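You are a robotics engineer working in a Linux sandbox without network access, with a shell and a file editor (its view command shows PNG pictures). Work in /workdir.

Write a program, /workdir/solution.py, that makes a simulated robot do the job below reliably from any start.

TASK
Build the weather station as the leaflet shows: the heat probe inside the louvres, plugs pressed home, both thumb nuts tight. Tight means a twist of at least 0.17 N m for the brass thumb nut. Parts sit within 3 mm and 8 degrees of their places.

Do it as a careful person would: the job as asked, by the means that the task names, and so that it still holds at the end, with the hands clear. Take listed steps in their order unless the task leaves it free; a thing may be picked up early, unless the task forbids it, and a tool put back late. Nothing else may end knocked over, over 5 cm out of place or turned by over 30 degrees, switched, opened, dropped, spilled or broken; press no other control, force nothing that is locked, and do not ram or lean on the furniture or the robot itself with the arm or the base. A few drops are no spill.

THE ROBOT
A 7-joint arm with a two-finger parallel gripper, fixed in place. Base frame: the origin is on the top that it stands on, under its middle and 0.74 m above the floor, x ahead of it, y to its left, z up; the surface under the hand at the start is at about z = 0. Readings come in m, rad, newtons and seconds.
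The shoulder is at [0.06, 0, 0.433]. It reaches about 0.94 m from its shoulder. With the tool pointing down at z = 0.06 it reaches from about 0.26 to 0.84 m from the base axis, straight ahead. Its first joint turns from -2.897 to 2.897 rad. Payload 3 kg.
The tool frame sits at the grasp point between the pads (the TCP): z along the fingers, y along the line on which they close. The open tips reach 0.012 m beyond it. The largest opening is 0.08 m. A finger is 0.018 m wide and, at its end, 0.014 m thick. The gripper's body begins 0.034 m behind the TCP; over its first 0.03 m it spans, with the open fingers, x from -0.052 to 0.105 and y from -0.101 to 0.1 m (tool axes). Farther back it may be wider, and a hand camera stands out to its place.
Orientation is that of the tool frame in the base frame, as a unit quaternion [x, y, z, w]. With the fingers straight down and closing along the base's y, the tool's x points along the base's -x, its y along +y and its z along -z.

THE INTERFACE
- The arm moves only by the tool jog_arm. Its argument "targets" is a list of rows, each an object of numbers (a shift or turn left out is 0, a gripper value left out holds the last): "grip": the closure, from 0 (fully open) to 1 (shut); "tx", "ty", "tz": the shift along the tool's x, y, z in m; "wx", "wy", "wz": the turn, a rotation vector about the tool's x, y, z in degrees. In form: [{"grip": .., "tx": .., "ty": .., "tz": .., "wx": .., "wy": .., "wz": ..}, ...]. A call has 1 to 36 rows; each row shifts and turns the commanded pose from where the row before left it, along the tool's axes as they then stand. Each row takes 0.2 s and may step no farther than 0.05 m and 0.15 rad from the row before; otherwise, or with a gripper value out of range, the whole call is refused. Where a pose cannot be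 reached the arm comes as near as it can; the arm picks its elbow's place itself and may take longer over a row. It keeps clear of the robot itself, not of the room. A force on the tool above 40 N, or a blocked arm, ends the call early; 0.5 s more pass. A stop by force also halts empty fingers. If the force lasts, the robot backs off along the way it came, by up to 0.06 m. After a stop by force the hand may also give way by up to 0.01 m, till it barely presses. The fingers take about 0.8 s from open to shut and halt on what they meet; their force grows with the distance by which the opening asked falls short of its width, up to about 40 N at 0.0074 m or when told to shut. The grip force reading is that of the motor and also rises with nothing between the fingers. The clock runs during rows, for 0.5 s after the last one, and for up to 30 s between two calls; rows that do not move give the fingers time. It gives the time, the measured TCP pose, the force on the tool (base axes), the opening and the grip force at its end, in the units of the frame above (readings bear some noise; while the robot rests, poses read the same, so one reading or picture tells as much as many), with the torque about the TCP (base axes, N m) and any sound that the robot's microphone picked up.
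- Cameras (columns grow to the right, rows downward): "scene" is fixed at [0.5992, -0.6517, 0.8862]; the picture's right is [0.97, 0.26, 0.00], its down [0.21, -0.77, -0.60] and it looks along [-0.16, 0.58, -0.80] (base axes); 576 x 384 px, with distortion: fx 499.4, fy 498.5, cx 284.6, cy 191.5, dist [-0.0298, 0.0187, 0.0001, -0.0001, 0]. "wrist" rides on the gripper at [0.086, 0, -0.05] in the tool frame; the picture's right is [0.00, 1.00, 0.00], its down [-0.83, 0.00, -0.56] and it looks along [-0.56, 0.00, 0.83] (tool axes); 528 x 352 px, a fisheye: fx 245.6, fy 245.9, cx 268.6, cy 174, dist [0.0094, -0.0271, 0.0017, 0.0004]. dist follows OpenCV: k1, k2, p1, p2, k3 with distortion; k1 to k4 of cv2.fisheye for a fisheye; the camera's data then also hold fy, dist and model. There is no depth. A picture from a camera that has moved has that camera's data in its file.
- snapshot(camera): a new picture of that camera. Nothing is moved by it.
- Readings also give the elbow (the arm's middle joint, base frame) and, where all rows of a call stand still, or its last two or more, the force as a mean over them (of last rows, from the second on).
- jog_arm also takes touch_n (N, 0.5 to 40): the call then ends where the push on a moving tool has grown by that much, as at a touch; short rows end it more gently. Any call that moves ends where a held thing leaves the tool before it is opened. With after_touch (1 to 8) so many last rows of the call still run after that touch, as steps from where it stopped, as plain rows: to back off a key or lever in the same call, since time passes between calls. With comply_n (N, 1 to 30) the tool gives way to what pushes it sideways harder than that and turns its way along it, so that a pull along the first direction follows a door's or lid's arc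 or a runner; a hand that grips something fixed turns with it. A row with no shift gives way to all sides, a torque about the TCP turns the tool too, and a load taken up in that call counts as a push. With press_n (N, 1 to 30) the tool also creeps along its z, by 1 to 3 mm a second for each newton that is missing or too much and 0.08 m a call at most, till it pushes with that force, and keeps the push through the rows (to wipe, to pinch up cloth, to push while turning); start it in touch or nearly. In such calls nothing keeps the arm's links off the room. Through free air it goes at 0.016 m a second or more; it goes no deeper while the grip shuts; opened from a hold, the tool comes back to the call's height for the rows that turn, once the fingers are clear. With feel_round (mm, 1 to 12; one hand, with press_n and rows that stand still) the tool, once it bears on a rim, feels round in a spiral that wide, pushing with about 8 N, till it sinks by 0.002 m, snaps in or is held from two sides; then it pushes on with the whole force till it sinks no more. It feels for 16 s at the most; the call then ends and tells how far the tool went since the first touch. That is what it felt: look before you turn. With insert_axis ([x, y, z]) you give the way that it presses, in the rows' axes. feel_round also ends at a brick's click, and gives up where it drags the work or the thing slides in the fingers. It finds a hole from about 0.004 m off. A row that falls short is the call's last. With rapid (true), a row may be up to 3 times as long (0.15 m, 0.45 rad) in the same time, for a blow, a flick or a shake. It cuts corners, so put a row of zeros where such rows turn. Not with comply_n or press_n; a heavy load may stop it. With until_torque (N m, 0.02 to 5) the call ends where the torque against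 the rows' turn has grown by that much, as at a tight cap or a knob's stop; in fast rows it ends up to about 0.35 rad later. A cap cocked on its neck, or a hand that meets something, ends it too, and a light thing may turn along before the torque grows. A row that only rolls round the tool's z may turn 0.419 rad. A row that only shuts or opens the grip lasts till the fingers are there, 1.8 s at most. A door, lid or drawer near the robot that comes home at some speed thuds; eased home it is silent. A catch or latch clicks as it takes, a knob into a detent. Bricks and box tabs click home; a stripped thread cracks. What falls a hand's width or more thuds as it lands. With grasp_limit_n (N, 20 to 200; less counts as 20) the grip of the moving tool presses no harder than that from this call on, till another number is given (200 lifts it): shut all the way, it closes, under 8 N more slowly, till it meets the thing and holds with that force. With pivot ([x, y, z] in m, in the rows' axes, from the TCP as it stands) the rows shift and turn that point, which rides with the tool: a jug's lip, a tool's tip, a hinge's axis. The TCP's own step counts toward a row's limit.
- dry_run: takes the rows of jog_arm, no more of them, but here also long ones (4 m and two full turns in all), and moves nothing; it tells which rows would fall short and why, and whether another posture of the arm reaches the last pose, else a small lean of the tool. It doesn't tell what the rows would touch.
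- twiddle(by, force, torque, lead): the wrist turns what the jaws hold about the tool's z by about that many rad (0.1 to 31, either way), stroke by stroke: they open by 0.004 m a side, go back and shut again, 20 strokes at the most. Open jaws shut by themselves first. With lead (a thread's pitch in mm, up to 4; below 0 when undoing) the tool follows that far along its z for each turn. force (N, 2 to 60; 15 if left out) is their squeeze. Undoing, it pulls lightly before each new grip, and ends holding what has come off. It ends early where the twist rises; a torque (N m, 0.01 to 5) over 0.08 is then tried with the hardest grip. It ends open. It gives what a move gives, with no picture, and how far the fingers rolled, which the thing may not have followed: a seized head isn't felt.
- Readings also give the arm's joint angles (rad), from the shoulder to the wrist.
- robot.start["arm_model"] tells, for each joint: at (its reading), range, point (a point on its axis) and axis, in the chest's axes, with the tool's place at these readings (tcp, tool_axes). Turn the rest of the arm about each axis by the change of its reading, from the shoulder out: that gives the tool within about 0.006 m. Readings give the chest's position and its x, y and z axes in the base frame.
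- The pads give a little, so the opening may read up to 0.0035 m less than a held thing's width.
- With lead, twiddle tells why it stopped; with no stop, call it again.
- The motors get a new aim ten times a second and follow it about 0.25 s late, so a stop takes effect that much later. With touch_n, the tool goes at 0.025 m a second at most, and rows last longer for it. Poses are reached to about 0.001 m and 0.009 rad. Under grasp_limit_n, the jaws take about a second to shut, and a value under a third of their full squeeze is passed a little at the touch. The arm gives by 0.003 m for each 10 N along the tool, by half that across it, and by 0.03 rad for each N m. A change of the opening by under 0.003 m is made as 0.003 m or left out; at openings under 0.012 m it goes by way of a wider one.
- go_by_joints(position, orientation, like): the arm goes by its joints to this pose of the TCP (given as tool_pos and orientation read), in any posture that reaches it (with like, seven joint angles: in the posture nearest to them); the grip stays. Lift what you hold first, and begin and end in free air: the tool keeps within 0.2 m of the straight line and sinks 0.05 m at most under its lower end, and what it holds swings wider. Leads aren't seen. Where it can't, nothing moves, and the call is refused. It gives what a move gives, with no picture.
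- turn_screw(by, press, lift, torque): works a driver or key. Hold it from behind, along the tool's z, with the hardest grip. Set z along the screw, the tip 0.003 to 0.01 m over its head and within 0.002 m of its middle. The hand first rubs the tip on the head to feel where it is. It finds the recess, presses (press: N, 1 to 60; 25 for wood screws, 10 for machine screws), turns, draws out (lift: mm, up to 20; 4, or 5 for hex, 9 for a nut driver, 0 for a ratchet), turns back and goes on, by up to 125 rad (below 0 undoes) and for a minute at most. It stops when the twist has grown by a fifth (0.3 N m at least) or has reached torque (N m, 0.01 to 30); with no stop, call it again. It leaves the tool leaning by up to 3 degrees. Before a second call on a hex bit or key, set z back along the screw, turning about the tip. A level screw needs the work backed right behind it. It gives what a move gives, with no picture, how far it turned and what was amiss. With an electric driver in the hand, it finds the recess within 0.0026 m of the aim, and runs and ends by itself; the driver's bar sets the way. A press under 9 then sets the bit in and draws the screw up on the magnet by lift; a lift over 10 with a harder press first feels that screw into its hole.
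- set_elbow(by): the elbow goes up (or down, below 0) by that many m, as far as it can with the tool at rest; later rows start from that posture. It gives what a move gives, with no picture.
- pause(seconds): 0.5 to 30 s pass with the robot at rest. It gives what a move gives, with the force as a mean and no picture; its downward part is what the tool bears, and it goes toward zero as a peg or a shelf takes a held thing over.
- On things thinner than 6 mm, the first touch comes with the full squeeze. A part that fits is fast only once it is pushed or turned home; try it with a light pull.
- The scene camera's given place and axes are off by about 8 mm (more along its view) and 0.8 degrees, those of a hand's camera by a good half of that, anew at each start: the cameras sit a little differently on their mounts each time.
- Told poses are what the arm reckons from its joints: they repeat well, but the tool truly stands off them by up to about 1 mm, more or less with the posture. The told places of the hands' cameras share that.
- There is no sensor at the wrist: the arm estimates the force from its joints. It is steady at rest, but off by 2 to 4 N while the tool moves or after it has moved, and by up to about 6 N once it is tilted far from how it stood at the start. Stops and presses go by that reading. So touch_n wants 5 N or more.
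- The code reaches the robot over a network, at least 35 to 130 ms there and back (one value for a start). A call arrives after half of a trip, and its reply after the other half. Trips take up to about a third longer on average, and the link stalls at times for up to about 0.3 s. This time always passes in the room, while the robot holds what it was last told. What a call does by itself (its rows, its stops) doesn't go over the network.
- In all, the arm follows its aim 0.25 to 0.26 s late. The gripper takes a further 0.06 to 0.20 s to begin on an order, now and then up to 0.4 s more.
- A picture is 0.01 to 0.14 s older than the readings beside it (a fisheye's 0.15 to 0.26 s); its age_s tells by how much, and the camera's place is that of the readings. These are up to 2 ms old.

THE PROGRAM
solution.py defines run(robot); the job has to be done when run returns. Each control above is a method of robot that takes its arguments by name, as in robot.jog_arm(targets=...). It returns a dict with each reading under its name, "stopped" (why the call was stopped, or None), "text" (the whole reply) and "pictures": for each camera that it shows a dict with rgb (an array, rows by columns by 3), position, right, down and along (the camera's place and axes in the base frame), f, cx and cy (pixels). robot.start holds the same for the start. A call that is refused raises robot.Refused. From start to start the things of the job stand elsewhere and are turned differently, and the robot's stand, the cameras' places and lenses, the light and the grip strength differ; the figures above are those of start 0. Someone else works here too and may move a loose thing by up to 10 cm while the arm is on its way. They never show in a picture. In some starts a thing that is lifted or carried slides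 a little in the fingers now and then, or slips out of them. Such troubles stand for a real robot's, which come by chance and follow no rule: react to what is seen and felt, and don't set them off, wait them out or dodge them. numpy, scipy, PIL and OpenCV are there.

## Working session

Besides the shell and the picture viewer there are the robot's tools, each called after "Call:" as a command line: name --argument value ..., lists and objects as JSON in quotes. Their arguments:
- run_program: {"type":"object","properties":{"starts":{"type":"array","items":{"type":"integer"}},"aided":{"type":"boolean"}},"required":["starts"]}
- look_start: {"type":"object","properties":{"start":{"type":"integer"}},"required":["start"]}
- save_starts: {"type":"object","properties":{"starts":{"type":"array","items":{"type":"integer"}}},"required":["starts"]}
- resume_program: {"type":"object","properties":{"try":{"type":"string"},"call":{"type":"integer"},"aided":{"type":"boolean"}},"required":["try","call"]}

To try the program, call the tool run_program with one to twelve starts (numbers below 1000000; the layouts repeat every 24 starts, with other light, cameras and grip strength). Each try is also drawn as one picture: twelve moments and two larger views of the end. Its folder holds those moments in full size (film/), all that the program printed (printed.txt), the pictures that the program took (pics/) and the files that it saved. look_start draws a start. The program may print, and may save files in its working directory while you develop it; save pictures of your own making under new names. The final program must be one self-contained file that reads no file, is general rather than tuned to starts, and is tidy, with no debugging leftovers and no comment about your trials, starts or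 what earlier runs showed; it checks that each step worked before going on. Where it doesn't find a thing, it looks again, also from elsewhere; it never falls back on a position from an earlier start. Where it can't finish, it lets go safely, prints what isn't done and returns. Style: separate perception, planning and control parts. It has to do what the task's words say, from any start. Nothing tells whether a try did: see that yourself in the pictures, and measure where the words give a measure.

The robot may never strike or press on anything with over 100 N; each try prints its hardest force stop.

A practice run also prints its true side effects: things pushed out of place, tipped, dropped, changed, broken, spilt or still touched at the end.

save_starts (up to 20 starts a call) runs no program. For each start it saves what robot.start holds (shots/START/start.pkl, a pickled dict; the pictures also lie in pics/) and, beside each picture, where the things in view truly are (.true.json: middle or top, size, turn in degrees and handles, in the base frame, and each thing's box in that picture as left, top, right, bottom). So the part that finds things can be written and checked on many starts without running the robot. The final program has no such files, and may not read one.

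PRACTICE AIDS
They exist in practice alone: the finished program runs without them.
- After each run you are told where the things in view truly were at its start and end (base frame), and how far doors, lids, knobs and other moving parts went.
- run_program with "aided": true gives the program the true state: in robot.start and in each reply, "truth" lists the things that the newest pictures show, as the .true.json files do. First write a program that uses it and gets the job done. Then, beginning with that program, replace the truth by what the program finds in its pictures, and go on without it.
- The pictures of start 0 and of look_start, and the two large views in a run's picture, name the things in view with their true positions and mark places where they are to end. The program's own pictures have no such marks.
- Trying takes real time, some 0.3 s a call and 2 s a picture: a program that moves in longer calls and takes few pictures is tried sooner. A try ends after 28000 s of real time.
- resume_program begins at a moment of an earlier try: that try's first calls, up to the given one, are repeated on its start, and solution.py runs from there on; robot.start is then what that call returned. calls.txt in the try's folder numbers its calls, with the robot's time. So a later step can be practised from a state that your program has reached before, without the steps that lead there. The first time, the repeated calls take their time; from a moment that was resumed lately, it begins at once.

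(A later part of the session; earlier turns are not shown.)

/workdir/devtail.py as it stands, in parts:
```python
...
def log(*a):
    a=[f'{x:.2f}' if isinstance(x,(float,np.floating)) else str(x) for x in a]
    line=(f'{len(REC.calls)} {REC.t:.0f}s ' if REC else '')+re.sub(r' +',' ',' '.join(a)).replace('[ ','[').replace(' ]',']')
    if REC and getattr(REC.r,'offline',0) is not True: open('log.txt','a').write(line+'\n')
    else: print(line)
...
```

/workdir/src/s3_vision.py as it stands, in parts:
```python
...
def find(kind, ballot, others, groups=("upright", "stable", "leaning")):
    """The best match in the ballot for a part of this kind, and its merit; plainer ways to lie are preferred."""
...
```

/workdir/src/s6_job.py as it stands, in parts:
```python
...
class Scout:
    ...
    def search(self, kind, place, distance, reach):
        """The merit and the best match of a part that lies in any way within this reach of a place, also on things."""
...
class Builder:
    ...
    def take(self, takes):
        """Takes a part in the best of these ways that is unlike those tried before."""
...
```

```bash
cd /workdir && cat src/s5_control.py
```

```text
# ======================================================================================
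# Control
# ======================================================================================

WIDEST = 80 * MM
GIVE = 0.2 * MM
TOUCH, SEATING_PUSH, PLUG_PUSH, NUT_PUSH = 7.0, 8.0, 31.0, 8.0
TIGHT, TWIST_LIMIT = 0.17, 0.3


def row_of(step):
    values = np.r_[step[:3, 3], rotvec_of(step) / DEG].round(6)
    return {name: float(value) for name, value in zip(("tx", "ty", "tz", "wx", "wy", "wz"), values) if value}


def closure_of(gap):
    return float(np.clip(1 - gap / WIDEST, 0, 1))


def is_tight(twists):
    """Whether a nut has resisted the last three strokes, by more than the twist that counts as tight."""
    return len(twists) >= 3 and min(twists[-3:]) > TIGHT / 2 and np.median(twists[-3:]) > TIGHT


class Arm:
    """Moves the robot.  It keeps the latest readings, the pose last asked for and, in the tool's frame, what is held."""

    def __init__(self, robot):
        self.robot, self.reading, self.held, self.snaps = robot, robot.start, None, 0
        self.aim = self.tool
        self.kinematics = Kinematics(robot.start)
        self.camera = Camera(robot.start["pictures"]["wrist"], self.tool)

    @property
    def tool(self):
        return placed(turn(Rotation.from_quat(self.reading["orientation"]).as_rotvec()), self.reading["tool_pos"])

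    @property
    def joints(self):
        return np.array(self.reading["joint angles"])

    @property
    def gap(self):
        return self.reading["finger_gap"]

    @property
    def force(self):
        return np.array(self.reading.get("mean force", self.reading["ft_force"]))

    def snapshot(self):
        return self.robot.snapshot(camera="wrist")["pictures"]["wrist"]

    def jog(self, steps, still=0, opening=None, opening_row=0, **options):
        """Takes the aim through these poses, one to a row, and tells whether all rows ran."""
        rows = [row_of(inverse(a) @ b) for a, b in zip([self.aim] + steps, steps)] + [{} for _ in range(still)]
        if opening is not None:
            rows[opening_row]["grip"] = closure_of(opening)
        self.aim = steps[-1] if steps else self.aim
        for first in range(0, len(rows), 36):
            try:
                self.reading = self.robot.jog_arm(targets=rows[first:first + 36], **options)
            except self.robot.Refused as refusal:
                raise Setback(f"a move was refused ({refusal})") from refusal
            stopped = self.reading["stopped"]
            self.snaps += any(line.startswith("heard") and "snap" in line for line in self.reading["text"].splitlines())
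            if stopped and "changed by" not in stopped: log("stopped", stopped[:75])  #DEV
            if stopped and "left the tool" in stopped:
                self.reading = self.robot.pause(seconds=1)
            if self.held and self.gap < 2.5 * MM:
                self.held = None
                raise Setback("it slipped out of the fingers")
            if stopped:
                self.aim = self.tool
                return False
        return True

    def travel(self, poses, pace=1.0, opening=None):
        """Goes through free air and makes up for what the arm falls short.

        It pauses at the first and the last corner so as not to cut them, and the gap changes after the first.
        """
        for _ in range(3):
            self.aim = self.tool
            first, rest = (even_steps(leg, pace * 45 * MM, pace * 0.14)
                           for leg in ([self.aim, poses[0]], poses[:1] + poses[:-1] + poses[-2:]))
            if not self.jog(first + rest, 2, opening, len(first) + 1):
                raise Setback("a move was stopped")
            poses, pace, miss = poses[-1:], 0.3, norm(self.tool[:3, 3] - poses[-1][:3, 3])
            if miss > 25 * MM:
                raise Setback("the arm fell short")
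            if miss < 2 * MM and (opening is None or abs(self.gap - opening) < 3 * MM):
                break

    def glide(self, pose, step=5 * MM):
        """Goes straight and slowly to a pose close by."""
        self.aim = self.tool
        if not self.jog(even_steps([self.aim, pose], step, 0.05), 1):
            raise Setback("a move was stopped")

    def settle(self, pose):
        """Brings the tool exactly to a pose that it has almost reached."""
        for _ in range(3):
            if norm(self.tool[:3, 3] - pose[:3, 3]) < 0.3 * MM and angle_between(self.tool, pose) < 0.3 * DEG:
                break
            self.glide(pose)

    def sink_to(self, pose):
        """Comes down on the pose in stages, so that the joints' slack is taken up and made good on the way."""
        for height in (6, 2, 0):
            self.glide(shift(Z * height * MM) @ pose)

    def creep(self, pose, step=3 * MM, touch=TOUCH):
        """Goes slowly toward the pose, and tells whether it got there without touching anything."""
        self.aim = self.tool
        return self.jog(even_steps([self.aim, pose], step, 0.05), 2, touch_n=touch)

    def push(self, limit, floor):
        """Presses down by small steps until a snap, until this force or down to this height, and eases off again."""
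        snaps = self.snaps
        for _ in range(30):
            if self.snaps > snaps or self.force[2] > limit or self.tool[2, 3] < floor:
                break
            self.jog([shift(-Z * 1.1 * MM) @ self.aim], 2)
            log("  s", f"{(self.tool[2, 3] - floor) / MM - 5:.1f}/{self.force[2]:.0f}")  #DEV
        for _ in range(2):
            if self.force[2] > 4:
                self.jog([shift(Z * GIVE * self.force[2]) @ self.aim], 2)

    def set_gap(self, gap):
        self.jog([], 1, gap)

    def let_go(self, gap):
        self.held = None
        for _ in range(3):
            self.set_gap(gap)
            if self.gap > gap - 2 * MM:
                return
        raise Setback("the fingers did not open")

    def stroke(self, angle, rows, gap):
        """Grips a nut, turns it clockwise while bearing down on it, and opens to the gap.  Gives the twist that it took."""
        self.set_gap(0)
        if self.gap < gap / 2:
            raise Setback("the fingers missed the nut")
        steps = [self.aim @ turn(Z * angle * (row + 1) / rows) for row in range(rows)]
        ran = self.jog(steps, until_torque=TWIST_LIMIT, press_n=NUT_PUSH)
        limited, loaded = not ran and "torque" in self.reading["stopped"], self.reading["moment"][2]
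        self.let_go(gap)
        log("  st", f"{loaded:.2f}-{self.reading['moment'][2]:.2f}" + "!" * limited)  #DEV
        return TWIST_LIMIT if limited else loaded - self.reading["moment"][2]
```

```bash
cd /workdir && ls runs/017_start0 runs/017_start17; cat runs/017_start17/printed.txt | tail -20; cat runs/017_start17/log.txt | tail; head -c 9000 runs/017_start0/log.txt
```

```text
runs/017_start0:
calls.txt
film
film.png
log.txt
pics
printed.txt
rec.pkl
solution.py

runs/017_start17:
calls.txt
film
film.png
log.txt
pics
printed.txt
solution.py
3 4s base [0.53 -0.75] [-6.8 2.7 -5.1 -0.1 -0.5 0.]
25 46s calib 11 [9.2 -2.9 -6. 0.1 0.4 0.1] [-12. -4.7 -0.1 -0. -0. 0.1]
3 4s base [0.47 -0.21] [-4.7 2.1 9.8 -0.1 -0.3 -0.3]
25 45s calib 11 [3.5 1.3 9.4 -0.2 -0. -0.2] [-4. 4.9 0.8 -0.1 -0.2 0.3]
25 45s print [0.44 0.15 0.15 0.47]
25 45s find 0.66 logger board 0.68 T d=[1.5 -0.4 -0.1] yaw -0.7 tilt 30/33
25 45s find 0.66 smoke sniffer 0.71 T d=[1. 0.4 -0.5] yaw 3.9 tilt 0/0
25 45s find 0.66 radio module 0.61 T d=[1.2 0.2 0.8] yaw 0.0 tilt 0/0
25 45s find 0.50 radio module 0.61 T d=[1.2 0.2 0.8] yaw 0.0 tilt 0/0
25 45s ===== 0 smoke sniffer real 345 cpu 101
25 45s plan 324
29 81s take cost 1.50 w 19 open 31 lean -10 pitch -10 at [0. 0. 17.]
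29 81s seen 1.00 0.64 [-0.2 0.9 0.7 -0.8 -0. -0.] T d=[1.1 1.4 0.2] yaw 7.3 tilt 0/0
32 87s seen 0.96 0.57 [0.1 0. 0.1 0.1 -0.2 0.] T d=[1.2 1.3 0.3] yaw -6.7 tilt 0/0
36 91s shut 18.10
38 93s held [0.39 0.34 0.37] [-0.4 -0.3 -0.5 -1.3 -0.3 0.2]
42 100s held [0.45 0.32 0.31] [0.4 0.2 -0.2 -0.5 -0.6 0.1]
42 100s base 0.67 [-0.3 0.6 0.2 -0. -0.1 0.]
44 103s held [0.53 0.45 0.44] [0.4 0. -0.1 0.8 1.2 -0.2]
44 103s base 0.65 [-0. -0. 0.1 -0. 0. 0.]
49 111s poke [0.04 -0.71 1.59] ray [0.58 0.51 -0.64]
50 112s  s 1.4/2
51 113s  s 1.3/6
52 114s  s 1.1/9
53 115s  s 0.9/12
54 116s  s 0.8/15
55 118s  ~ ['heard: snap']
55 118s  s 0.1/16
60 124s base 0.69 [0.5 -0. -0. -0.1 0.1 0.1]
60 124s after 0.69 [0. -0.5 1.1 0.9 0.8 0.] T d=[1.2 -0.2 -0.3] yaw 6.1 tilt 0/0
60 124s ===== 1 heat probe real 472 cpu 118
60 124s plan 444
64 147s take cost 2.03 w 14 open 26 lean 40 pitch 40 at [0. 0. 35.]
64 147s seen 1.03 0.73 [0.3 -0.2 0. -0.1 -0.3 -0.] T d=[0.9 -0.8 -0.] yaw -0.0 tilt 0/0
67 152s seen 1.12 0.75 [-0.1 0.1 -0.1 0. 0.1 -0.] T d=[0.9 -0.8 -0.1] yaw 0.3 tilt 0/0
71 156s shut 13.10
73 158s held [0.67 0.58 0.59] [-0.2 0. -0.1 0.3 0.6 0.2]
77 167s held [0.72 0.64 0.65] [-0.5 -0. 0.2 -0. 0.1 -0.]
77 167s base 0.62 [-0.3 0.7 -0.5 0. -0.1 -0.]
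79 169s held [0.75 0.67 0.68] [-0. -0. 0.1 0.1 0.1 0.1]
79 169s base 0.64 [-0. 0. 0.1 -0. 0. -0.]
84 177s poke [-0.17 -0.45 0.84] ray [0.17 0.14 -0.98]
85 178s  s 0.6/2
86 180s  s 0.5/6
87 181s  s 0.3/9
88 182s  s 0.1/13
89 183s  s 0.0/16
90 184s  ~ ['heard: snap']
90 184s  s -0.4/19
95 190s base 0.57 [0.1 0.2 0. 0.1 0. -0.1]
95 190s after 0.73 [0. 0. -1.1 0. 1.7 -0.] T d=[2.2 1.2 -0.6] yaw -1.1 tilt 0/0
95 190s ===== 2 logger board real 597 cpu 137
95 190s plan 34
99 200s take cost 5.55 w 52 open 64 lean 0 pitch 30 at [0. 0. 20.]
99 200s seen 0.86 0.59 [1.6 -1. 0.3 -0.6 -3.6 0.6] T d=[-0.2 1. 1.] yaw -0.0 tilt 34/33
102 206s seen 0.72 0.43 [-0. -0. 0.1 0.1 0.5 -0.1] T d=[-0.1 1. 1.] yaw -0.2 tilt 33/33
106 211s shut 50.90
108 213s held [0.49 0.41 0.4] [0.6 -0. 0.2 0.2 0.1 1.]
110 226s set down 0.89 0.57 30.00
118 240s search logger board [0.43 -0.4 0.] 0.26 0.77 [0.43 -0.4 0.01] T d=[0.6 -0.9 -1.8] yaw -0.3 tilt 0/0
124 257s search logger board [0.43 -0.4 0.01] 0.16 0.84 [0.43 -0.4 0.01] T d=[0.9 -0.4 -1.1] yaw -0.1 tilt 1/0
124 257s SETBACK it lay awkwardly
124 257s plan 48
128 268s take cost 0.67 w 52 open 64 lean 10 pitch 10 at [0. 0. 20.]
128 268s seen 0.87 0.73 [0.4 -0.1 1.1 0.5 -0.2 -0.1] T d=[0.8 -0. -0.] yaw -0.2 tilt 0/0
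131 273s seen 0.75 0.66 [0. -0. 0.4 0. 0.3 -0.] T d=[0.8 -0. 0.4] yaw -0.2 tilt 0/0
135 278s shut 50.90
137 280s held [0.62 0.55 0.55] [-0.3 0.1 0. -0.5 -0.7 0.1]
138 282s stopped stopped in row 8: the held thing left the tool; the commanded pose is now t
139 284s SETBACK it slipped out of the fingers
145 295s base 8 0.57 [0.3 -1.6 1.7 0.1 0.3 -0.1]
151 309s search logger board [0.46 -0.08 0.] 0.26 0.58 [0.51 -0.27 0.02] T d=[0.6 1.2 2.2] yaw 0.4 tilt 33/33
157 328s search logger board [0.51 -0.27 0.02] 0.16 0.73 [0.51 -0.27 0.02] T d=[0.5 -0.5 0.1] yaw 0.3 tilt 32/33
157 328s plan 18
161 339s take cost 1.43 w 52 open 64 lean -22 pitch 10 at [0. 0. 20.]
161 339s seen 0.83 0.63 [-1.3 1. 0. -1. 0.5 -0.7] T d=[0.4 0.9 0.8] yaw -0.5 tilt 33/33
164 344s seen 0.72 0.51 [-0. 0.1 0.2 0.2 0.2 -0.] T d=[0.6 0.9 1.] yaw -0.5 tilt 33/33
168 349s shut 50.90
170 351s held [0.54 0.46 0.46] [0.2 0.1 -0.8 -0.1 -1. -0.5]
174 360s held [0.54 0.48 0.46] [0.3 0.1 -0.2 -0. -0.2 -0.4]
174 360s base 0.54 [-0.6 0.2 -1.2 -0.1 -0.6 -0.]
176 363s held [0.55 0.44 0.45] [-0.4 0.1 -0.2 -0.8 -1.8 -1.]
176 363s base 0.55 [0.1 0.1 0. 0. 0.1 -0.]
180 368s poke [0.35 -0.33 6.51] ray [0.38 -0.43 -0.82]
184 373s poke [-0.52 0.17 8.51] ray 
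188 378s poke [1.25 0.09 6.01] ray 
192 384s poke [1.08 -0.68 5.71] ray 
194 385s held [0.48 0.37 0.37] [0.5 0.1 -0. 0.1 1.7 0.2]
194 385s base 0.62 [0.2 0. 0. -0.1 0.1 0.1]
198 390s poke [-0.02 -1.15 7.85] ray 
202 395s poke [2.21 -0.96 8.75] ray 
206 400s poke [0.95 0.79 5.74] ray 
210 405s poke [3.11 0.74 8.44] ray 
212 407s held [0.5 0.39 0.39] [-0.1 0.2 -0.4 -0.6 -2.1 -0.8]
212 407s base 0.59 [-0. 0.1 0.1 -0. 0. -0.]
216 411s poke [0.19 2.57 9.04] ray 
220 416s poke [0.45 -1.96 8.65] ray 
224 420s poke [1.73 1.91 9.25] ray 
228 425s poke [-0.31 1.57 8.94] ray 
230 426s held [0.46 0.32 0.32] [0.3 -0. -0.1 -0.1 0.8 0.]
230 426s base 0.61 [0.1 0.1 -0.3 0. 0. -0.]
234 432s poke [-1.47 -1.78 8.69] ray 
238 436s poke [1.68 -2.05 9.58] ray 
242 441s poke [-2.16 -0.48 9.39] ray 
246 446s poke [3.98 -0.65 9.58] ray 
246 446s SETBACK it did not go in
251 452s held [0.47 0.38 0.41] [0.8 0. -0.1 0.3 2. 0.2]
251 452s base 0.53 [-0.1 -0.2 0.3 0.1 -0.1 -0.]
253 455s held [0.58 0.51 0.52] [-0.3 -0.1 0.2 0.3 0.3 0.4]
253 455s base 0.57 [0. 0. 0.1 -0.1 0.1 0.]
257 460s poke [-0.29 0.72 7.37] ray [0.36 -0.46 -0.81]
261 465s poke [-0.04 0.21 7.39] ray 
265 470s poke [0.65 -0.79 8.86] ray 
269 475s poke [-1.7 -0.68 8.27] ray 
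271 477s held [0.58 0.53 0.5] [0.1 0.2 -0.4 -0.6 -0.4 -0.4]
271 477s base 0.63 [-0. 0.1 -0. -0. 0.1 -0.]
275 482s poke [-1.83 0.37 8.45] ray 
279 486s poke [1.18 1.4 8.06] ray 
283 492s poke [0.42 1.29 7.05] ray 
287 496s poke [-0.42 1.97 9.06] ray 
289 498s held [0.52 0.43 0.46] [-0.2 0. -0.2 -0.3 -1.7 -0.1]
289 498s base 0.56 [0. 0. -0. 0.1 0.1 0.]
293 502s poke [1.42 1.04 8.19] ray 
297 507s poke [2.27 -0.64 9.59] ray 
301 512s poke [-1.43 1.98 9.78] ray 
305 517s poke [-0.43 -1.72 8.58] ray 
307 518s held [0.48 0.34 0.36] [0. 0.1 -0.4 -0.8 -2.6 -0.5]
307 518s base 0.63 [-0.2 0.1 0. -0.2 -0.2 -0.]
311 523s poke [1.17 2.83 9.77] ray 
315 528s poke [1.61 -2.08 9.77] ray 
319 533s poke [2.31 0.72 8.57] ray 
323 537s poke [-0.09 3.42 9.97] ray 
323 537s SETBACK it did not go in
330 550s base 8 0.59 [0.6 -0.4 0.9 0.4 0.3 -0.]
334 558s held [0.49 0.44 0.43] [0.5 -0.2 0.3 0.8 3.9 0.1]
334 558s base 0.54 [-0.6 0.1 -1.2 -0.2 -0.5 0.]
336 561s held [0.55 0.5 0.5] [0.3 0.2 0. 0.6 1.1 0.7]
336 561s base 0.54 [-0. -0. -0.1 -0.1 0.1 -0.]
340 566s poke [-0.94 -0.11 8.81] ray [0.35 -0.47 -0.81]
344 570s poke [-0.24 0.89 8.51] ray 
348 575s poke [0.07 -0.57 9.71] ray 
352 580s poke [0.58 1.76 8.09] ray 
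354 581s held [0.55 0.49 0.48] [-0.5 -0.3 0.2 -0.2 -0.4 0.2]
354 581s base 0.60 [0.1 0.2 0.2 -0.1 0.1 0.]
358 586s poke [1.44 0.08 9.09] ray 
362 590s poke [-1.59 1.41 9.1] ray 
366 595s poke [-0.99 2.01 9.] ray 
370 600s poke [0.11 2.91 8.9] ray 
372 601s held [0.55 0.52 0.49] [-0.1 0.2 -0.1 -0.4 -0.3 -0.3]
372 601s base 0.63 [-0.1 -0.2 -0.1 -0. 0.1 0.1]
376 606s poke [1.36 1.36 7.95] ray 
380 611s poke [1.51 2. 9.05] ray 
384 616s poke [2.86 0.72 9.34] ray 
388 621s poke [2.75 3.24 9.44] ray 
390 622s held [0.5 0.39 0.37] [-0.3 0.1 -0.3 -0.7 -2.3 -0.7]
390 622s base 0.57 [0.2 0. 0.1 0.2 0. -0.2]
394 627s poke [1.1 3.67 9.74] ray 
398 632s poke [-0.85 4.02 9.73] ray 
402 636s poke [1.32 -0.7 9.72] ray 
406 641s poke [-2.26 0.07 9.83] ray 
406 641s SETBACK it did not go in
411 647s held [0.48 0.37 0.4] [0.9 -0. -0.1 0.2 2.2 0.3]
411 647s base 0.56 [-0. 0. -0.1 -0.1 -0.2 0.1]
413 650s held [0.56 0.47 0.49] [-0.3 0.1 -0. -0.2 -0.5 -0.]
413 650s base 0.58 [0. -0. 0. -0.1 0.1 0.]
417 656s poke [0.31 1.22 7.27] ray [0.36 -0.46 -0.81]
421 660s poke [-0.19 -0.15 8.58] ray 
425 665s poke [1.32 -0.5 9.46] ray 
429 670s poke [-1.19 0.88 8.57] ray 
431 671s held [0.54 0.47 0.43] [-0.1 0.1 -0.4 -0.1 -1.1 0.1]
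431 671s base 0.56 [0.1 -0.1 0.1 0.2 0.2 -0.1]
435 676s poke [-0.46 1.91 9.94] ray 
439 680s poke [1.91 1.22 8.64] ray 
443 685s poke [1.11 1.72 8.14] ray 
447 690s poke [0.51 2.54 9.73] ray 
449 691s held [0.48 0.39 0.37] [-0.4 0.1 -0.2 -0.9 -2.8 -0.8]
449 691s base 0.62 [-0.1 0.1 0.1 -0.2 -0.1 0.1]
453 696s poke [-1.03 -1.45 8.52] ray 
457 701s poke [0.29 -0.99 8.5] ray 
461 706s poke [-0.88 -0.18 9.81] ray 
465 711s poke [2.3 1.06 8.11] ray 
467 712s held [0.41 0.39 0.38] [0.5 -0.1 0.1 0.6 2.3 0.6]
467 712s base 0.59 [0.1 -0.1 -0.2 0. 0. -0.]
471 717s poke [2.9 -0.76 10.04] ray 
475 722s poke [0.91 0.97 7.14] ray 
479 727s poke [2.45 3.33 9.85] ray 
483 731s poke [2.15 -1.87 9.95] ray 
483 731s SETBACK it did not go in
490 744s base 8 0.56 [0.6 -0.3 0.7 0.3 0.3 -0.2]
494 752s held [0.5 0.41 0.42] [0.4 -0.1 0.1 0.1 2.1 -0.1]
494 752s base 0.54 [-0.7 0.2 -0.9 -0.3 -0.6 0.]
496 755s held [0.57 0.52 0.52] [0.1 -0. 0.1 0.4 0.6 0.3]
496 755s base 0.54 [-0. -0. 0.1 -0. 0. 0.]
500 760s poke [-0.11 -0.45 9.47] ray [0.35 -0.47 -0.81]
504 764s
```

```bash
cd /workdir && cat src/s4_plan.py
```

```text
# ======================================================================================
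# Planning
# ======================================================================================

DOWN = np.diag([-1.0, 1, -1, 1])
PAD_MIDDLE, FINGERTIP = 2.5 * MM, 12 * MM
FAR = 20 * MM
RELEASE = 7 * MM
SLIDE_COST = 1 / (40 * MM)


class Setback(Exception):
    """A step has not worked; the job may try it again."""


def lean_of(tool):
    return np.pi - tilt_of(tool)


def split_turn(tool):
    """The tool's heading if it pointed straight down, and the least turn that leans it from there."""
    lean = turn_onto(-Z, tool[:3, 2])
    return heading_of(inverse(lean) @ tool @ DOWN), rotvec_of(lean)


def even_steps(poses, length, angle):
    """The way through the poses, without the first one, in steps no longer than these."""
    steps = []
    for a, b in zip(poses, poses[1:]):
        count = int(max(norm(b[:3, 3] - a[:3, 3]) / length, angle_between(a, b) / angle)) + 1
        steps += [blend(a, b, (k + 1) / count) for k in range(count)]
    return steps


class Kinematics:
    """The arm's chain of joints, used to foresee whether and how comfortably poses are reached."""

    def __init__(self, start):
        model, chest = start["arm_model"], np.array(start["chest position"])
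        self.zero, self.limits = np.array(model["at"]), np.array(model["range"]).T
        self.points, self.axes = np.array(model["point"]) + chest, unit(model["axis"])
        self.tool = shift(model["tcp"] + chest)
        self.tool[:3, :3] = Rotation.from_matrix(np.transpose(model["tool_axes"])).as_matrix()
        self.shoulder = self.points[0]
        self.twists = np.zeros((7, 4, 4))
        self.twists[:, :3, :3] = np.cross(np.eye(3), self.axes[:, None])
        self.twists[:, :3, 3] = np.cross(self.points, self.axes)

    def forward(self, joints):
        """For rows of joint angles: the tool's pose, and a point on each joint's axis and its direction."""
        angles = (joints - self.zero)[..., None, None]
        links = np.eye(4) + np.sin(angles) * self.twists + (1 - np.cos(angles)) * (self.twists @ self.twists)
        for joint in range(1, 7):
            links[:, joint] = links[:, joint - 1] @ links[:, joint]
        turned_points, axes = (np.einsum("njab,jb->nja", links[..., :3, :3], rows) for rows in (self.points, self.axes))
        return links[:, 6] @ self.tool, turned_points + links[..., :3, 3], axes

    def solve(self, tools, joints, rounds):
        """Moves rows of joint angles the shortest way to the poses; gives them and how far they fall short."""
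        for _ in range(rounds):
            poses, points, axes = self.forward(joints)
            turns = Rotation.from_matrix(tools[:, :3, :3] @ poses[:, :3, :3].transpose(0, 2, 1)).as_rotvec()
            errors = np.hstack([tools[:, :3, 3] - poses[:, :3, 3], 0.3 * turns])
            if norm(errors).max() < 0.3 * MM:
                break
            rates = np.concatenate([np.cross(axes, poses[:, None, :3, 3] - points), 0.3 * axes], 2)
            steps = (rates @ np.linalg.solve(rates.transpose(0, 2, 1) @ rates + 5e-4 * np.eye(6), errors[..., None]))[..., 0]
            steps *= 0.3 / np.maximum(np.abs(steps).max(1, keepdims=True), 0.3)
            joints = np.clip(joints + steps, self.limits[0] + 0.06, self.limits[1] - 0.06)
        return joints, norm(errors)

    def bearing(self, point):
        return np.arctan2(point[1] - self.shoulder[1], point[0] - self.shoulder[0])

    def distance(self, point):
        return norm(point[:2] - self.shoulder[:2])

    def strains(self, tools, room):
        """For each pose how awkward it is to reach; infinite if it is out of reach."""
        tools, middle = np.array(tools), self.limits[:, 6].mean()
        seeds = [[self.bearing(tool[:3, 3]), 0.4, 0, 2.2, 0, 0.6,
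                  middle + wrap(self.bearing(tool[:3, 3]) - split_turn(tool)[0] - middle)] for tool in tools]
        joints, short = self.solve(tools, np.array(seeds), 50)
        margins = np.minimum(joints - self.limits[0], self.limits[1] - joints)
        stretch = np.exp((0.55 - joints[:, 3]) / 0.15)
        strain = 2 * (np.exp(-margins / 0.14).sum(1) + stretch) + 0.1 * (joints[:, 2] ** 2 + joints[:, 4] ** 2)
        return np.where((short < MM) & self.forearm_clear(joints, room), strain + 0.02 * joints[:, 6] ** 2, np.inf)

    def forearm_clear(self, joints, room):
        points = self.forward(joints)[1]
        beads = points[:, 5, None] + np.linspace(0, 1, 7)[:, None] * (points[:, 3] - points[:, 5])[:, None]
        return np.minimum(room.tree.query(beads, distance_upper_bound=0.1)[0], beads[..., 2]).min(1) > 0.085

    def follows(self, tools, joints, room):
        """Whether the arm can pass through these poses from this posture."""
        postures = [joints[None]]
        for tool in tools:
            joints, short = self.solve(tool[None], postures[-1], 25)
            if short[0] > MM:
                return False
            postures.append(joints)
        return self.forearm_clear(np.vstack(postures)[len(postures) // 4:], room).all()


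class Room:
    """The things that the hand and its load have to keep clear of."""

    def __init__(self, mat, things):
        self.mat = mat
        self.points = np.vstack([apply(thing.pose, thing.shape.cloud) for thing in things])
        self.tree = cKDTree(self.points)
        self.columns = np.float32(self.points.T.copy())

    def gaps(self, shape, pose):
        """How far each solid of a shape in this pose is from the things and the ground, up to FAR."""
        def within(columns, corners):
            low, high = np.float32(corners.min(0) - FAR), np.float32(corners.max(0) + FAR)
            for axis in (2, 1, 0):
                columns = columns.compress((columns[axis] > low[axis]) & (columns[axis] < high[axis]), 1)
            return columns

        back, on_mat = np.float32(inverse(pose)), inverse(self.mat.pose) @ pose
        near = within(back[:3, :3] @ self.columns + back[:3, 3:], shape.corners)
        most = min(WALL_Y - apply(on_mat, shape.corners)[:, 1].max(), FAR)
        return np.array([min(solid.distance(within(near, solid.corners).T).min(initial=most) if near.size else most,
                             heights_over_ground(apply(on_mat, solid.corners), 3 * MM).min())
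                         for solid in shape.solids])

    def clearance(self, tool, gap, held=None):
        least = self.gaps(hand_shape(round(gap / MM)), tool).min()
        return min(least, self.gaps(held.shape, tool @ held.pose).min()) if held else least

    def crowding(self, tool, gap, way, margin=0.8 * MM):
        """What it costs to bring the hand to this pose from that way; infinite if it cannot keep the margin."""
        hand, gaps = hand_shape(round(gap / MM)), FAR
        for back in (0, 10, 25, 50):
            gaps = np.minimum(gaps, self.gaps(hand, shift(way * back * MM) @ tool))
            if gaps.min() < margin:
                return np.inf
        return 1.5 * np.exp(-gaps[:6].min() / (2 * MM)) + 3 * np.exp(-gaps[6:].min() / (4 * MM))

    def shortfall(self, tool, gap, height):
        """How far over this pose the hand has to halt when it comes down from that height."""
        while height > 0:
            free = self.clearance(shift(Z * height) @ tool, gap) - 3.5 * MM
            if free < 0.7 * MM:
                break
            height -= free
        return max(height, 0)

    def free_spots(self, kinematics):
        """Places on the mat and in front of it, the roomiest and handiest first."""
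        spots = apply(self.mat.pose, [(x, y, MAT_TOP * (y > -0.2)) for x in np.arange(-0.27, 0.28, 0.03)
                                      for y in (-0.29, -0.26, -0.23, -0.1, -0.07, -0.04, 0, 0.04, 0.08)])
        space = cKDTree(self.points[:, :2]).query(spots[:, :2])[0]
        return spots[np.argsort(0.3 * np.abs(norm(spots[:, :2] - kinematics.shoulder[:2]) - 0.48) - np.minimum(space, 0.13))]


@dataclass(frozen=True, eq=False)
class Grasp:
    """The tool's pose in a part's frame, and the part's width between the pads."""
    tool: np.ndarray
    width: float
    cost: float


@dataclass(frozen=True, eq=False)
class Take:
    """A way to take a part, how far the fingers open for it, and the seat that it is bound for, if any."""
    part: Thing
    grasp: Grasp
    opening: float
    cost: float
    seat: Seat = None

    @property
    def tool(self):
        return self.part.pose @ self.grasp.tool


@lru_cache(maxsize=None)
def grasps_of(kind):
    """All ways to hold a part.  From the side it may also be held by the fingertips, as it must be when it lies."""
    grasps = []
    for pinch in kind.pinches:
        hands = [hand_shape(pinch.width + spare) for spare in (1.4, 12)]
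        for heading, flip, pitch in itertools.product(pinch.headings, (-90, 90), range(-180, 180, 10)):
            for back in (0, 3.5, 7) if abs(pitch) > 40 else (0,):
                tool = (shift(np.array(pinch.point) * MM) @ turn(X * pinch.slope * DEG) @ turn(Z * (heading + flip) * DEG)
                        @ turn(Y * pitch * DEG) @ DOWN @ shift(0, 0, -PAD_MIDDLE - back * MM))
                cloud = apply(inverse(tool), kind.shape.cloud)
                gaps = np.min([[solid.distance(cloud).min() for solid in hand.solids[:10]] for hand in hands], 0)
                if gaps[:2].min() > 0.3 * MM and gaps[2:].min() > 2 * MM:
                    grasps.append(Grasp(tool, pinch.width * MM, pinch.cost + back / 10 + np.exp(-gaps[2:].min() / (3 * MM))))
    return grasps


def centred(held, grasp):
    """Where a part comes to lie between the pads when they shut."""
    axis, pinch = held.pose[:3, :3] @ grasp.tool[:3, 1], apply(held.pose @ grasp.tool, Z * PAD_MIDDLE)
    return held.at(shift(pinch * [1, 0, 1]) @ turn_onto(axis, Y) @ shift(-pinch) @ held.pose)


def lean_cost(tool):
    """A leaning tool is worse than an upright one, above all with the camera on its low side."""
    return 0.3 * (lean_of(tool) / (30 * DEG)) ** 2 + 2.5 * min(tool[2, 0], 0) ** 2


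def pose_costs(pairs, rate, room, kinematics):
    """For pairs of a tool pose and a gap: their rating plus the arm's effort.  Equal pairs are worked out once."""
    keys = [np.int32(np.round(np.r_[tool.ravel(), gap] * 2000 + 0.123)).tobytes() for tool, gap in pairs]
    unique = {key: pair for key, pair in zip(keys, pairs) if lean_of(pair[0]) < 92 * DEG}
    costs = {key: rate(*pair) for key, pair in unique.items()}
    free = [key for key in unique if costs[key] < np.inf]
    for key, strain in zip(free, kinematics.strains([unique[key][0] for key in free], room) if free else ()):
        costs[key] += strain + lean_cost(unique[key][0])
    return np.array([costs.get(key, np.inf) for key in keys])


def plan_takes(part, room, kinematics):
    """The ways in which the part can be taken where it lies."""
    grasps, takes = grasps_of(part.kind), []
    for spare, extra in ((12 * MM, 0), (6 * MM, 0.4)):
        costs = pose_costs([(part.pose @ grasp.tool, grasp.width + spare) for grasp in grasps],
                           lambda tool, gap: room.crowding(tool, gap, -tool[:3, 2]), room, kinematics)
        takes += [Take(part, grasp, grasp.width + spare, grasp.cost + cost + extra)
                  for grasp, cost in zip(grasps, costs) if cost < np.inf]
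    return takes


def seating_costs(seat, pairs, room, kinematics, margin=0.8 * MM):
    """For pairs of a tool pose and a gap, what it costs to let a part go there.  Louvres may slide down the rods."""
    def rate(tool, gap):
        if seat.kind is not LOUVRE:
            return room.crowding(tool, gap, Z, margin)
        height = room.shortfall(tool, gap, (seat.entry + 25) * MM)
        return height * SLIDE_COST if height < (seat.entry - 22) * MM - 4 * margin else np.inf

    return pose_costs(pairs, rate, room, kinematics)


def plan_transfers(takes, seat, goals, room, kinematics):
    """Those takes after which the part can be brought into one of the goal poses, with the cost of that added."""
    pairs = [(goal @ take.grasp.tool, take.grasp.width + RELEASE) for take in takes for goal in goals]
    costs = seating_costs(seat, pairs, room, kinematics).reshape(-1, len(goals)).min(1)
    return [replace(take, cost=take.cost + cost, seat=seat) for take, cost in zip(takes, costs) if cost < np.inf]


def layings(held, gap):
    """Costs and tool poses for letting a held part go over the origin: low, and so that it comes to lie well upright."""
    options, (starts, finals) = [], held.kind.topples
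    for pitch in range(-40, 91, 10):
        tool = turn(Y * pitch * DEG) @ DOWN
        part = held.at(tool @ held.pose)
        foot = apply(part.pose, part.shape.corners)[:, 2].min()
        fall = max(foot + 4 * MM - apply(tool, hand_shape(round(gap / MM)).corners)[:, 2].min(), 1.5 * MM)
        ends = finals[starts @ part.pose[2, :3] > np.cos(12 * DEG)]
        tilt, swing = np.arccos(ends[:, 2]).mean(), np.arccos(0.999 * ends @ part.pose[2, :3]).mean()
        cost = (2 * tilt + swing) / (30 * DEG) + fall / (10 * MM) + lean_cost(tool)
        options.append((cost, shift(*-part.centre[:2], fall - foot) @ tool))
    return options


def plan_tumbles(takes):
    """The takes, with the cost of laying the part down well added."""
    def least_cost(take):
        return min(cost for cost, _ in layings(take.part.at(inverse(take.grasp.tool)), take.grasp.width + RELEASE))

    return [replace(take, cost=take.cost + least_cost(take)) for take in takes]


def plan_set_downs(held, gap, room, kinematics):
    """Tool poses for laying the held part on a free spot, best first."""
    for spot in room.free_spots(kinematics)[:30:3]:
        options = [(cost, shift(spot) @ turn(Z * heading * DEG) @ tool)
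                   for cost, tool in layings(held, gap) for heading in range(0, 360, 30)]
        costs = [cost for cost, _ in options] + pose_costs([(tool, gap) for _, tool in options],
                                                           lambda tool, gap: room.crowding(tool, gap, Z), room, kinematics)
        yield from (options[k][1] for k in np.argsort(costs)[:4] if costs[k] < np.inf)


def plan_presses(part, room, kinematics):
    """Tool poses in which the shut fingers bear on the top of a part that stands in its socket, best first."""
    heights = np.arange(0, 0.1, 0.5 * MM)
    top = heights[part.shape.distance(heights[:, None] * Z) < 0].max()
    tools = [part.pose @ shift(Z * top) @ turn(Z * heading * DEG) @ turn(Y * pitch * DEG) @ DOWN @ shift(-Z * FINGERTIP)
             for heading in range(0, 360, 30) for pitch in (-12, 0, 12, 25)]
    costs = pose_costs([(tool, 0) for tool in tools], lambda tool, gap: room.crowding(tool, gap, Z), room, kinematics)
    return [tools[k] for k in np.argsort(costs) if costs[k] < np.inf]


def plan_poke(touches):
    """The sideways offset at which a hole is likeliest to be, after touches (x, y, height) that met its rim.

    Touches that went deeper than the others are taken to be on its chamfer.
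    """
    if not touches:
        return np.zeros(2)
    spots, depths = np.array(touches)[:, :2] / MM, -np.array(touches)[:, 2] / MM
    middle = np.average(np.vstack([[0, 0], spots]), 0, np.r_[0.5, np.maximum(depths - depths.min() - 0.4, 0)])
    offsets = np.stack(np.meshgrid(*[np.arange(-4, 4.1, 0.2)] * 2), -1)
    chances = np.exp(-norm(offsets - middle) / 0.9) * np.prod(
        1 - 0.93 * np.exp(-(norm(offsets[:, :, None] - spots) / 1.1) ** 4), -1)
    return offsets.reshape(-1, 2)[blurred(chances, 2).argmax()] * MM


def plan_way_out(tool, gap, held, room):
    """The direction in which the hand best gets clear: straight up, or else back along itself."""
    def space(way):
        return sum(min(room.clearance(shift(way * back * MM) @ tool, gap, held), 2 * MM) for back in range(4, 45, 8))

    ways = [Z, unit(Z - tool[:3, 2]), -tool[:3, 2]]
    return ways[np.argmax([space(way) for way in ways] - np.array([0, 3, 4]) * MM)]


def plan_route(start, end, joints, gaps, held, room, kinematics):
    """Poses that lead from start to end with hand and load in the clear, or None.

    From the first of these poses on, the fingers may go from the first gap to the second.
    """
    def clear(poses, margin, gap=max(gaps)):
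        return all(room.clearance(pose, gap, held) > margin for pose in even_steps(poses, 15 * MM, 0.15))

    def reachable(poses):
        return kinematics.follows(even_steps(poses, 50 * MM, 0.25), joints, room)

    def raised(tool, height):
        distance = kinematics.distance(tool[:3, 3])
        rise = max(height - tool[2, 3], 0)
        outward = np.clip(np.clip(distance, 0.3, 0.72) - distance, -rise, rise)
        return shift(turn(Z * kinematics.bearing(tool[:3, 3]))[:3, :3] @ [outward, 0, rise]) @ tool

    def swing(a, b, extra_turns):
        ends = [np.r_[kinematics.bearing(tool[:3, 3]), kinematics.distance(tool[:3, 3]), tool[2, 3],
                      np.hstack(split_turn(tool))] for tool in (a, b)]
        ends[1][3] = ends[0][3] + wrap(ends[1][3] - ends[0][3]) + extra_turns * 2 * np.pi
        return [shift(kinematics.shoulder * [1, 1, 0] + [distance * np.cos(bearing), distance * np.sin(bearing), z])
                @ turn(lean) @ turn(Z * heading) @ DOWN for bearing, distance, z, heading, *lean
                in np.linspace(*ends, 2 + int(np.abs(ends[1] - ends[0])[[0, 3]] @ [2, 1]))]

    margins = [min(room.clearance(pose, gap, held) - MM, 12 * MM) for pose, gap in zip((start, end), gaps)]
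    if margins[1] < 0:
        return None
    if norm(end[:3, 3] - start[:3, 3]) < 0.12 and angle_between(start, end) < 0.7:
        if clear([start, end], max(min(margins), 0)) and reachable([start, end]):
            return [start, end]
    for height in np.arange(0.09, 0.42, 0.025):
        up, over = raised(start, height), raised(end, height)
        if clear([start, up], min(margins[0], 3 * MM), gaps[0]) and clear([over, end], min(margins[1], 3 * MM), gaps[1]):
            for extra_turns in (0, -1, 1):
                way = swing(up, over, extra_turns)
                if clear(way, 15 * MM) and reachable([start] + way + [end]):
                    return way + [end]
    return None


def viewpoint(camera, target, heading, dip, distance):
    """The tool pose from which the camera looks at the target along this heading, so steeply down."""
    along = np.array([np.cos(heading) * np.cos(dip), np.sin(heading) * np.cos(dip), -np.sin(dip)])
    right = np.array([-np.sin(heading), np.cos(heading), 0])
    eye = shift(target - along * distance)
    eye[:3, :3] = np.c_[right, np.cross(along, right), along]
    return eye @ inverse(camera.mount)


def plan_views(camera, target, swing, dip, distance, room, kinematics):
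    """Free and reachable tool poses near the wanted view, best first.  The swing counts from the arm's bearing."""
    changes = np.array(list(itertools.product((0, -25, 25), (0, -12, 12, -24, 24, 36), (0, 0.04, 0.09, 0.16))))
    tools = [viewpoint(camera, target, kinematics.bearing(target) + (swing + more_swing) * DEG,
                       (dip + more_dip) * DEG, distance + more) for more_swing, more_dip, more in changes]
    costs = kinematics.strains(tools, room) + np.abs(changes) @ [0.012, 0.015, 8]
    return (tools[k] for k in np.argsort(costs) if costs[k] < np.inf and room.clearance(tools[k], 0.08) > 18 * MM)
```

```bash
cd /workdir && cat > lg.py <<'EOF'
"""lg.py RUN START [a b] [v]: compact log; a,b = first and last step"""
import sys, re, glob
run, start = sys.argv[1:3]
a, b = (int(sys.argv[3]), int(sys.argv[4])) if len(sys.argv) > 4 else (-1, 99)
limit = int(sys.argv[5]) if len(sys.argv) > 5 else 1500
out, step, cur = [], -1, ""
def flush():
    global cur
    if a <= step <= b and cur: print(cur[:limit] + (" ...(%d)" % len(cur) if len(cur) > limit else ""))
    cur = ""
def nums(s): return [float(x) for x in re.findall(r"-?\d+\.?\d*", s)]
last = ""
for line in open(f"runs/{int(run):03d}_start{start}/log.txt"):
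    m = re.match(r"(\d+) (\d+)s +(\S+) ?(.*)", line)
    if not m: cur += " |" + line.strip()[:100]; continue
    call, t, tag, rest = m.groups()
    if tag == "=====":
        flush(); step = int(rest.split()[0]); cur = f"#{call} {t}s == {rest}:"
    elif tag == "poke":
        v = nums(rest); cur += (" P" if last != "poke" else "") + f"({v[0]:.1f},{v[1]:.1f},{v[2]:.1f})" + "f" * ("free" in rest)
    elif tag == "s": cur += " " + rest
    elif tag == "st": v = nums(rest.replace("-", " -", 1) if False else rest); cur += " " + rest
    elif tag == "held":
        v = nums(rest); cur += f" h{v[0]:.2f}"
    elif tag == "base":
        v = nums(rest); cur += f" b{v[0]:.2f}" if v[0] < 2 else f" b[{v[0]:.0f}]{v[1]:.2f}"
    elif tag == "seen":
        v = nums(rest); cur += f" seen{v[0]:.2f}/{v[1]:.2f}"
    elif tag == "take":
        v = nums(rest); cur += f" take(c{v[0]:.1f} w{v[1]:.0f} l{v[3]:.0f} p{v[4]:.0f})"
    elif tag == "search":
        v = nums(rest); cur += f" search({rest.split('[')[0].strip()[:6]} {v[4]:.2f})"
    elif tag == "~": cur += " ~" + rest.replace("heard: ", "").strip("[]'")[:25]
    elif tag == "SETBACK": cur += f" !!{rest} #{call}\n   "
    elif tag == "shut": pass
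    elif tag == "find": cur += " find(" + " ".join(rest.split(" T ")[0].split()[1:]) + ")"
    else: cur += f" {tag} {rest[:110]};"
    last = tag
flush()
EOF
python lg.py 17 0 3 9 2200; python lg.py 17 3 -1 9 1400
```

```text
#672 973s == 3 cell pack real 1841 cpu 190: plan 6; take(c3.9 w44 l50 p40) seen0.23/0.20 print [0.45 0.15 0.15 0.53]; search(cell p 1.09) print [0.44 0.15 0.15 0.55]; search(cell p 1.00) !!it was not where it had been #688
    plan 18; take(c3.1 w44 l41 p40) seen0.97/0.80 print [0.6 0.15 0.15 0.47]; seen1.11/0.82 print [0.6 0.15 0.15 0.45]; h0.80 h0.63 b0.65 h0.60 b0.65 P(0.9,-0.6,1.1) 0.8/3 0.6/6 0.4/8 -0.2/6 -0.3/8 -2.9/7 -3.3/4 -3.9/8 -4.1/12 -4.2/15 -4.4/18 -4.4/20 -4.3/22 -4.3/25 -4.4/28 b0.66 after 0.65 [-0. 0.1 -1.1 -0.6 0.1 0.1] T d=[0.1 -0.6 0.6] yaw -0.4 tilt 0/0;
#734 1073s == 4 radio module real 2000 cpu 202: plan 42; take(c1.1 w18 l10 p10) seen0.96/0.68 seen0.97/0.72 h0.74 stopped stopped in row 7: the held thing left the tool; the commanded pose is now t; !!it slipped out of the fingers #749
    search(radio  0.74) search(radio  0.79) plan 100; take(c6.0 w52 l-10 p-10) seen0.03/0.12 search(solar  0.82) search(solar  0.79) !!it was not where it had been #777
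    b[8]0.51 plan 260; take(c0.5 w16 l-0 p0) seen0.95/0.60 seen0.95/0.65 h0.76 set down 0.25 1.38 0.00; search(cup wh 0.68) search(cup wh 0.69) !!it lay awkwardly #812
    plan 78; take(c5.3 w52 l-2 p70) seen0.95/0.78 seen0.99/0.71 stopped stopped in row 9: the held thing left the tool; the commanded pose is now t; !!it slipped out of the fingers #822
    b[8]0.51 plan 6; take(c1.7 w16 l-0 p0) seen1.02/0.61 seen0.79/0.24 h0.54 set down 0.64 1.86 0.00; search(wind v 0.79) search(wind v 0.80) !!it lay awkwardly #857
    plan 24; take(c3.5 w14 l20 p20) seen1.12/0.69 seen1.06/0.60 h0.60 set down 30.67 1.56 10.00; search(cross  0.74) search(cross  0.82) !!it lay awkwardly #884
    b[8]0.51 find(cross arm 0.51) find(wind vane 0.71) find(cup wheel 0.13) find(radio module 0.62) find(cross arm 0.51) find(cup wheel 0.14) find(radio module 0.62) search(cup wh 0.13) search(cup wh 0.17) search(cup wh 0.16) search(cup wh 0.13) search(cup wh 0.16) search(cup wh 0.06) search(cup wh 0.72) search(cup wh 0.68) plan 82; take(c5.4 w52 l-2 p70) seen0.96/0.76 seen1.01/0.75 h0.62 set down 69.91 20.55 0.00; search(solar  0.88) search(solar  0.93) !!it lay awkwardly #981
    plan 834; take(c8.8 w13 l40 p40) seen0.96/0.42 seen0.97/0.52 h0.48 set down 50.48 1.88 10.00; search(stub a 1.05) search(stub a 1.07) !!it lay awkwardly #1010
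    b[8]0.52 plan 50; take(c7.5 w13 l-3 p90) seen0.95/0.68 seen0.91/0.59 h0.71 set down 89.00 1.45 0.00; search(stub a 1.09) search(stub a 1.07) !!it lay awkwardly #1045
    plan 50; take(c7.5 w13 l-3 p90) seen0.97/0.67 seen0.91/0.58 h0.72 set down 88.95 1.07 0.00; search(stub a 1.08) search(stub a 1.08) !!it lay awkwardly #1074
    b[8]0.52 plan 50; take(c7.9 w13 l17 p110) seen1.17/0.73 seen1.07/0.60 h0.78 set down 97.39 3.81 10.00; search(stub a 1.09) search(stu ...(2422)
 b0.48 calib 11 [-0.7 2.8 11.6 0.1 0.4 -0.4] [-3.8 4.9 0. 0.1 -0.1 0.7]; print [0.52 0.15 0.15 0.45]; find(solar panel 0.69) find(cup wheel 0.15) find(radio module 0.66) find(cup wheel 0.15) find(radio module 0.66) search(cup wh 0.71) search(cup wh 0.59) search(cup wh 0.18) search(cup wh 0.61) search(cup wh 0.20) search(cup wh 0.09) search(cup wh 0.12) search(cup wh 0.03) search(cup wh 0.15) search(cup wh 0.09) search(cup wh 0.12) search(cup wh 0.17) search(cup wh 0.15) search(cup wh 0.00)
#110 337s == 0 smoke sniffer real 686 cpu 190: plan 482; take(c1.0 w19 l-10 p-10) seen0.64/0.64 seen0.71/0.61 h0.50 h0.52 b0.67 h0.52 b0.69 P(0.1,-0.6,9.8)(0.6,-0.2,9.8)(-1.2,0.1,5.7) 4.5/-4 3.5/-4 2.7/-4 2.3/-2 2.0/1 1.8/4 1.7/7 1.5/10 ~snap 1.0/13 b0.66 after 0.66 [0.2 -0.4 1. 0.7 0.3 0.] T d=[1.5 -0.5 -0.9] yaw -1.0 tilt 0/0;
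#155 419s == 1 heat probe real 803 cpu 205: plan 502; take(c2.0 w14 l40 p40) seen1.03/0.71 seen1.11/0.73 h0.74 h0.73 b0.59 h0.74 b0.57 P(-0.6,0.2,7.3)(0.7,0.1,8.6)(-1.0,-0.5,-0.1) -0.3/2 -0.5/6 -0.6/9 -0.7/13 -1.2/16 ~snap -1.6/20 b0.63 after 0.70 [0.2 -0.3 -0.9 0.3 0.5 0.] T d=[1.2 -0.2 -0.6] yaw -1.9 tilt 0/0;
#198 496s == 2 logger board real 945 cpu 215: plan 10; take(c6.0 w52 l17 p50) seen0.77/0.58 seen0.75/0.58 h0.49 set down 8.88 1.19 40.00; search(logger 0.76) search(logger 0.91) !!it lay awkwardly #227
    plan 6; take(c2.5 w52 l-23 p10) seen0.81/0.73 seen0.65/0.61 h0.53 h0.48 b0.57 h0.49 b0.60 P(-0.2,-0.8,6.4)(0.4,0.8,8.2)(-1.2,-0.1,8.6)(1.7,-0.8,9.0) h0.45 b0.61 P(-0.1,-1.4,8.1)(-0.7,-0.6,6.7)(-1.0,-0.7,7.3)(-1.3,-1.1,7.6) h0.49 b0.63 P(-0.7,-2.7,8.5)(-0.4,1.9,8.0)(-1.6,-0.0,8.5)(-2.1,-2.1,8.8) h0.51 b0.60 P(-2.0,1.9,8.6)(-3.1,-0.5,8.9)(1.3,-1.8,8.8)(1.9,0.6,8.6) !!it did not go in #316
    b[8]0.57 h0.19 b0.57 h0.50 b0.55 P(0.7,0.1,1.3) 0.9/3 1.2/4 1.1/6 0.9/9 ~snap -0.2/9 b0.62 after 0.61 [0.5 0. 1.5 -0.1 0.7 0.6] T d=[0.4 -0.2 -0.5] yaw -0.9 tilt 0/0;
#344 726s == 3 cell pack real 1304 cpu 232: plan 14; take(c3.1 w44 l20 p20) seen0.88/0.53 print [0.63 0.15 0.15 0.49]; seen0.93/0.60 print [0.72 0.15 0.15 0.5]; h0.65 set down 7.22 0.31 10.00; print [0.45 0.15 0.15 0.55]; search(cell p 1.14) print [0.64 0.15 0.15 0.44]; search(cell p 1.07) !!it could not be put in as it was held #371
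    plan 4; take(c3.0 w44 l20 p20) seen1.07/0.71 print [0.62 0.15 0.15 0.45]; seen1.07/0.72 print [0.71 0.15 0.15 0.43]; h0.68 set down 5.54 1.85 10.00; print [0.44 0.15 0.15 0.55]; search(cell p 1.14) print [0.43 0.15 0.15 0.65]; search(cell p 1.05) !!it could not be put in as it was held #400
    b[8]0.59 plan 146; take(c4.4 w28 l-0 p0) seen1.07/0.73 print [0.61 0.15 0.15 0.39]; seen0.98/0.75 print [0.52 0.15 0.15 0.32]; h0.53 set down 3.27 1.66 0.00; print [0.53 0.15 0.15 0.46]; search(cell p 1.10) print [0.63 0.15 0.15 0.46]; search(cell p 1.07) !!it lay awkwardly #435
    plan 16; take(c3.0 w44 l40 p40) seen1.21/0.81 print [0.67 0.15 0.15 0.46]; seen1.17/0.67 print [0.66 0.15 0.15 0.43]; h0.59 h0.72 b0.62 h0.67 b0.62 P(0.1,0.7,-2.5)f !!it did not go in #459
    b[8]0.57 h0.70 b0.59 h0.69 b0.60 P(-0.3,-0.4,-1.3) -1.4/5 -1.6/7 -1.8/10 -0.2/5 -0.3/7 -0.6/11 -0.8/14 -1.0/17 -1.1/19 -1.1/23 -1.3/26 -1.3/29 b0.63 after 0.64 [-0.2 0.2 -0.2 0.1 -0.7 0.] T d=[0.9 0. -0.] yaw 0.2 tilt 0/0;
#496 1014s == 4 radio module real 1640 cpu 264: plan 86; take(c1.3 w18 l10 p10) seen0.91/0.68 seen0.89/0.68 h0.65 h0.64 b0.51 host 0.57 [-0. -0. 0.4 0.3 0.5 0.6]; h0.60 b0.53 host 0.58 [0. -0. 0.2 -0. -0.1 0.6]; P(0.9,-0.1,4.9)(0.8,0.3,5.2)(0.5,0.3,5.1)(0.6,0.0,4.5) h0.63 b0.51 host 0.52 [0.6 0.1 0.7 -0. -0.5 0.6]; P(-0.8,-0.5,5.3)(-0.6,1.2,5.3)(1.4,-1.6,5.4)(1.4,1.4,5.3) h0.61 b0.52 host 0.53 [0.3 0.1 0.5 0.2 0.2 0.2]; P(0.9,-1.4,6.2)(1.8,0.2,5.2)(0.8,2.2,5.2)(3.9,1.1,5.2) h0.62 b0.52 host 0.52 [0.4 0.1 0.7 0.1 0.3 0.3]; P(1.7,0.1,6.1)(2.2,-0.8,5.9)(2.4,2.0,5.0)(2.5,0.6,6.0) !!it did not go in #585
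    h0.69 b0.53 host 0.59 [0.3 0.4 1.1 0.9 0.2 0.1]; h0.60 b0.52 host 0.58 [0.2 0.3 0.6 0.4 0.1 0.2]; P(0.9,-0.2,4.9)(1.1,0.1,5.1)(0.8,-0.5,6.3)(0.8,1.0,6.7) h0.53 b0.55 host 0.52 [0.4 0.1 0.4 0.2 -0.7 0.1]; P(-0.2,0.2,6.3)(1.4,0.2,7.0)(-0.8,-1.7,6.3)(1.6,-2.1,6.5) h0.67 b0.58 host 0.56 [0.4 0.2 0.5 0. 0. 0.1]; P(2.3,-0.9,7.0)(2.6,1.2,6.1)(-0.4,1.6,6.2)(1.7,1.8,5.3) h0.62 b0.53 host 0.54 [0.3 0.1 0.3 0.1 -0.5 0.4]; P(0.7,3.0,5.7)(-1.5,0.8,6.6)(4.5,-0.6,6.5)(3.4,0.2,6.7) !!it did not go in #663
    b[8]0.54 h0.69 b0.57 host 0.62 [-0. -0. 0.2 -0.4 0.1 0.3]; h0.65 b0.56 host 0.60 [-0.2 0. -0.1 -0.4 -0.3 0.4]; P(-0.2,-0.3,6.5)(-0.2,0.8,7.0)(0.0,-0.8,8.0)(0.3,1.2,6.8) h0.66 b0.50 host 0.55 [0.4 0.1 0.4 0.1 -0.5 0.1]; P(0.9,-0.2,5.5)(1.6,0.2,6.7)(1.8,-0.4,5.8)(1.6,-2.0,6.4) h0.64 b0.58 ho ...(5668)
```

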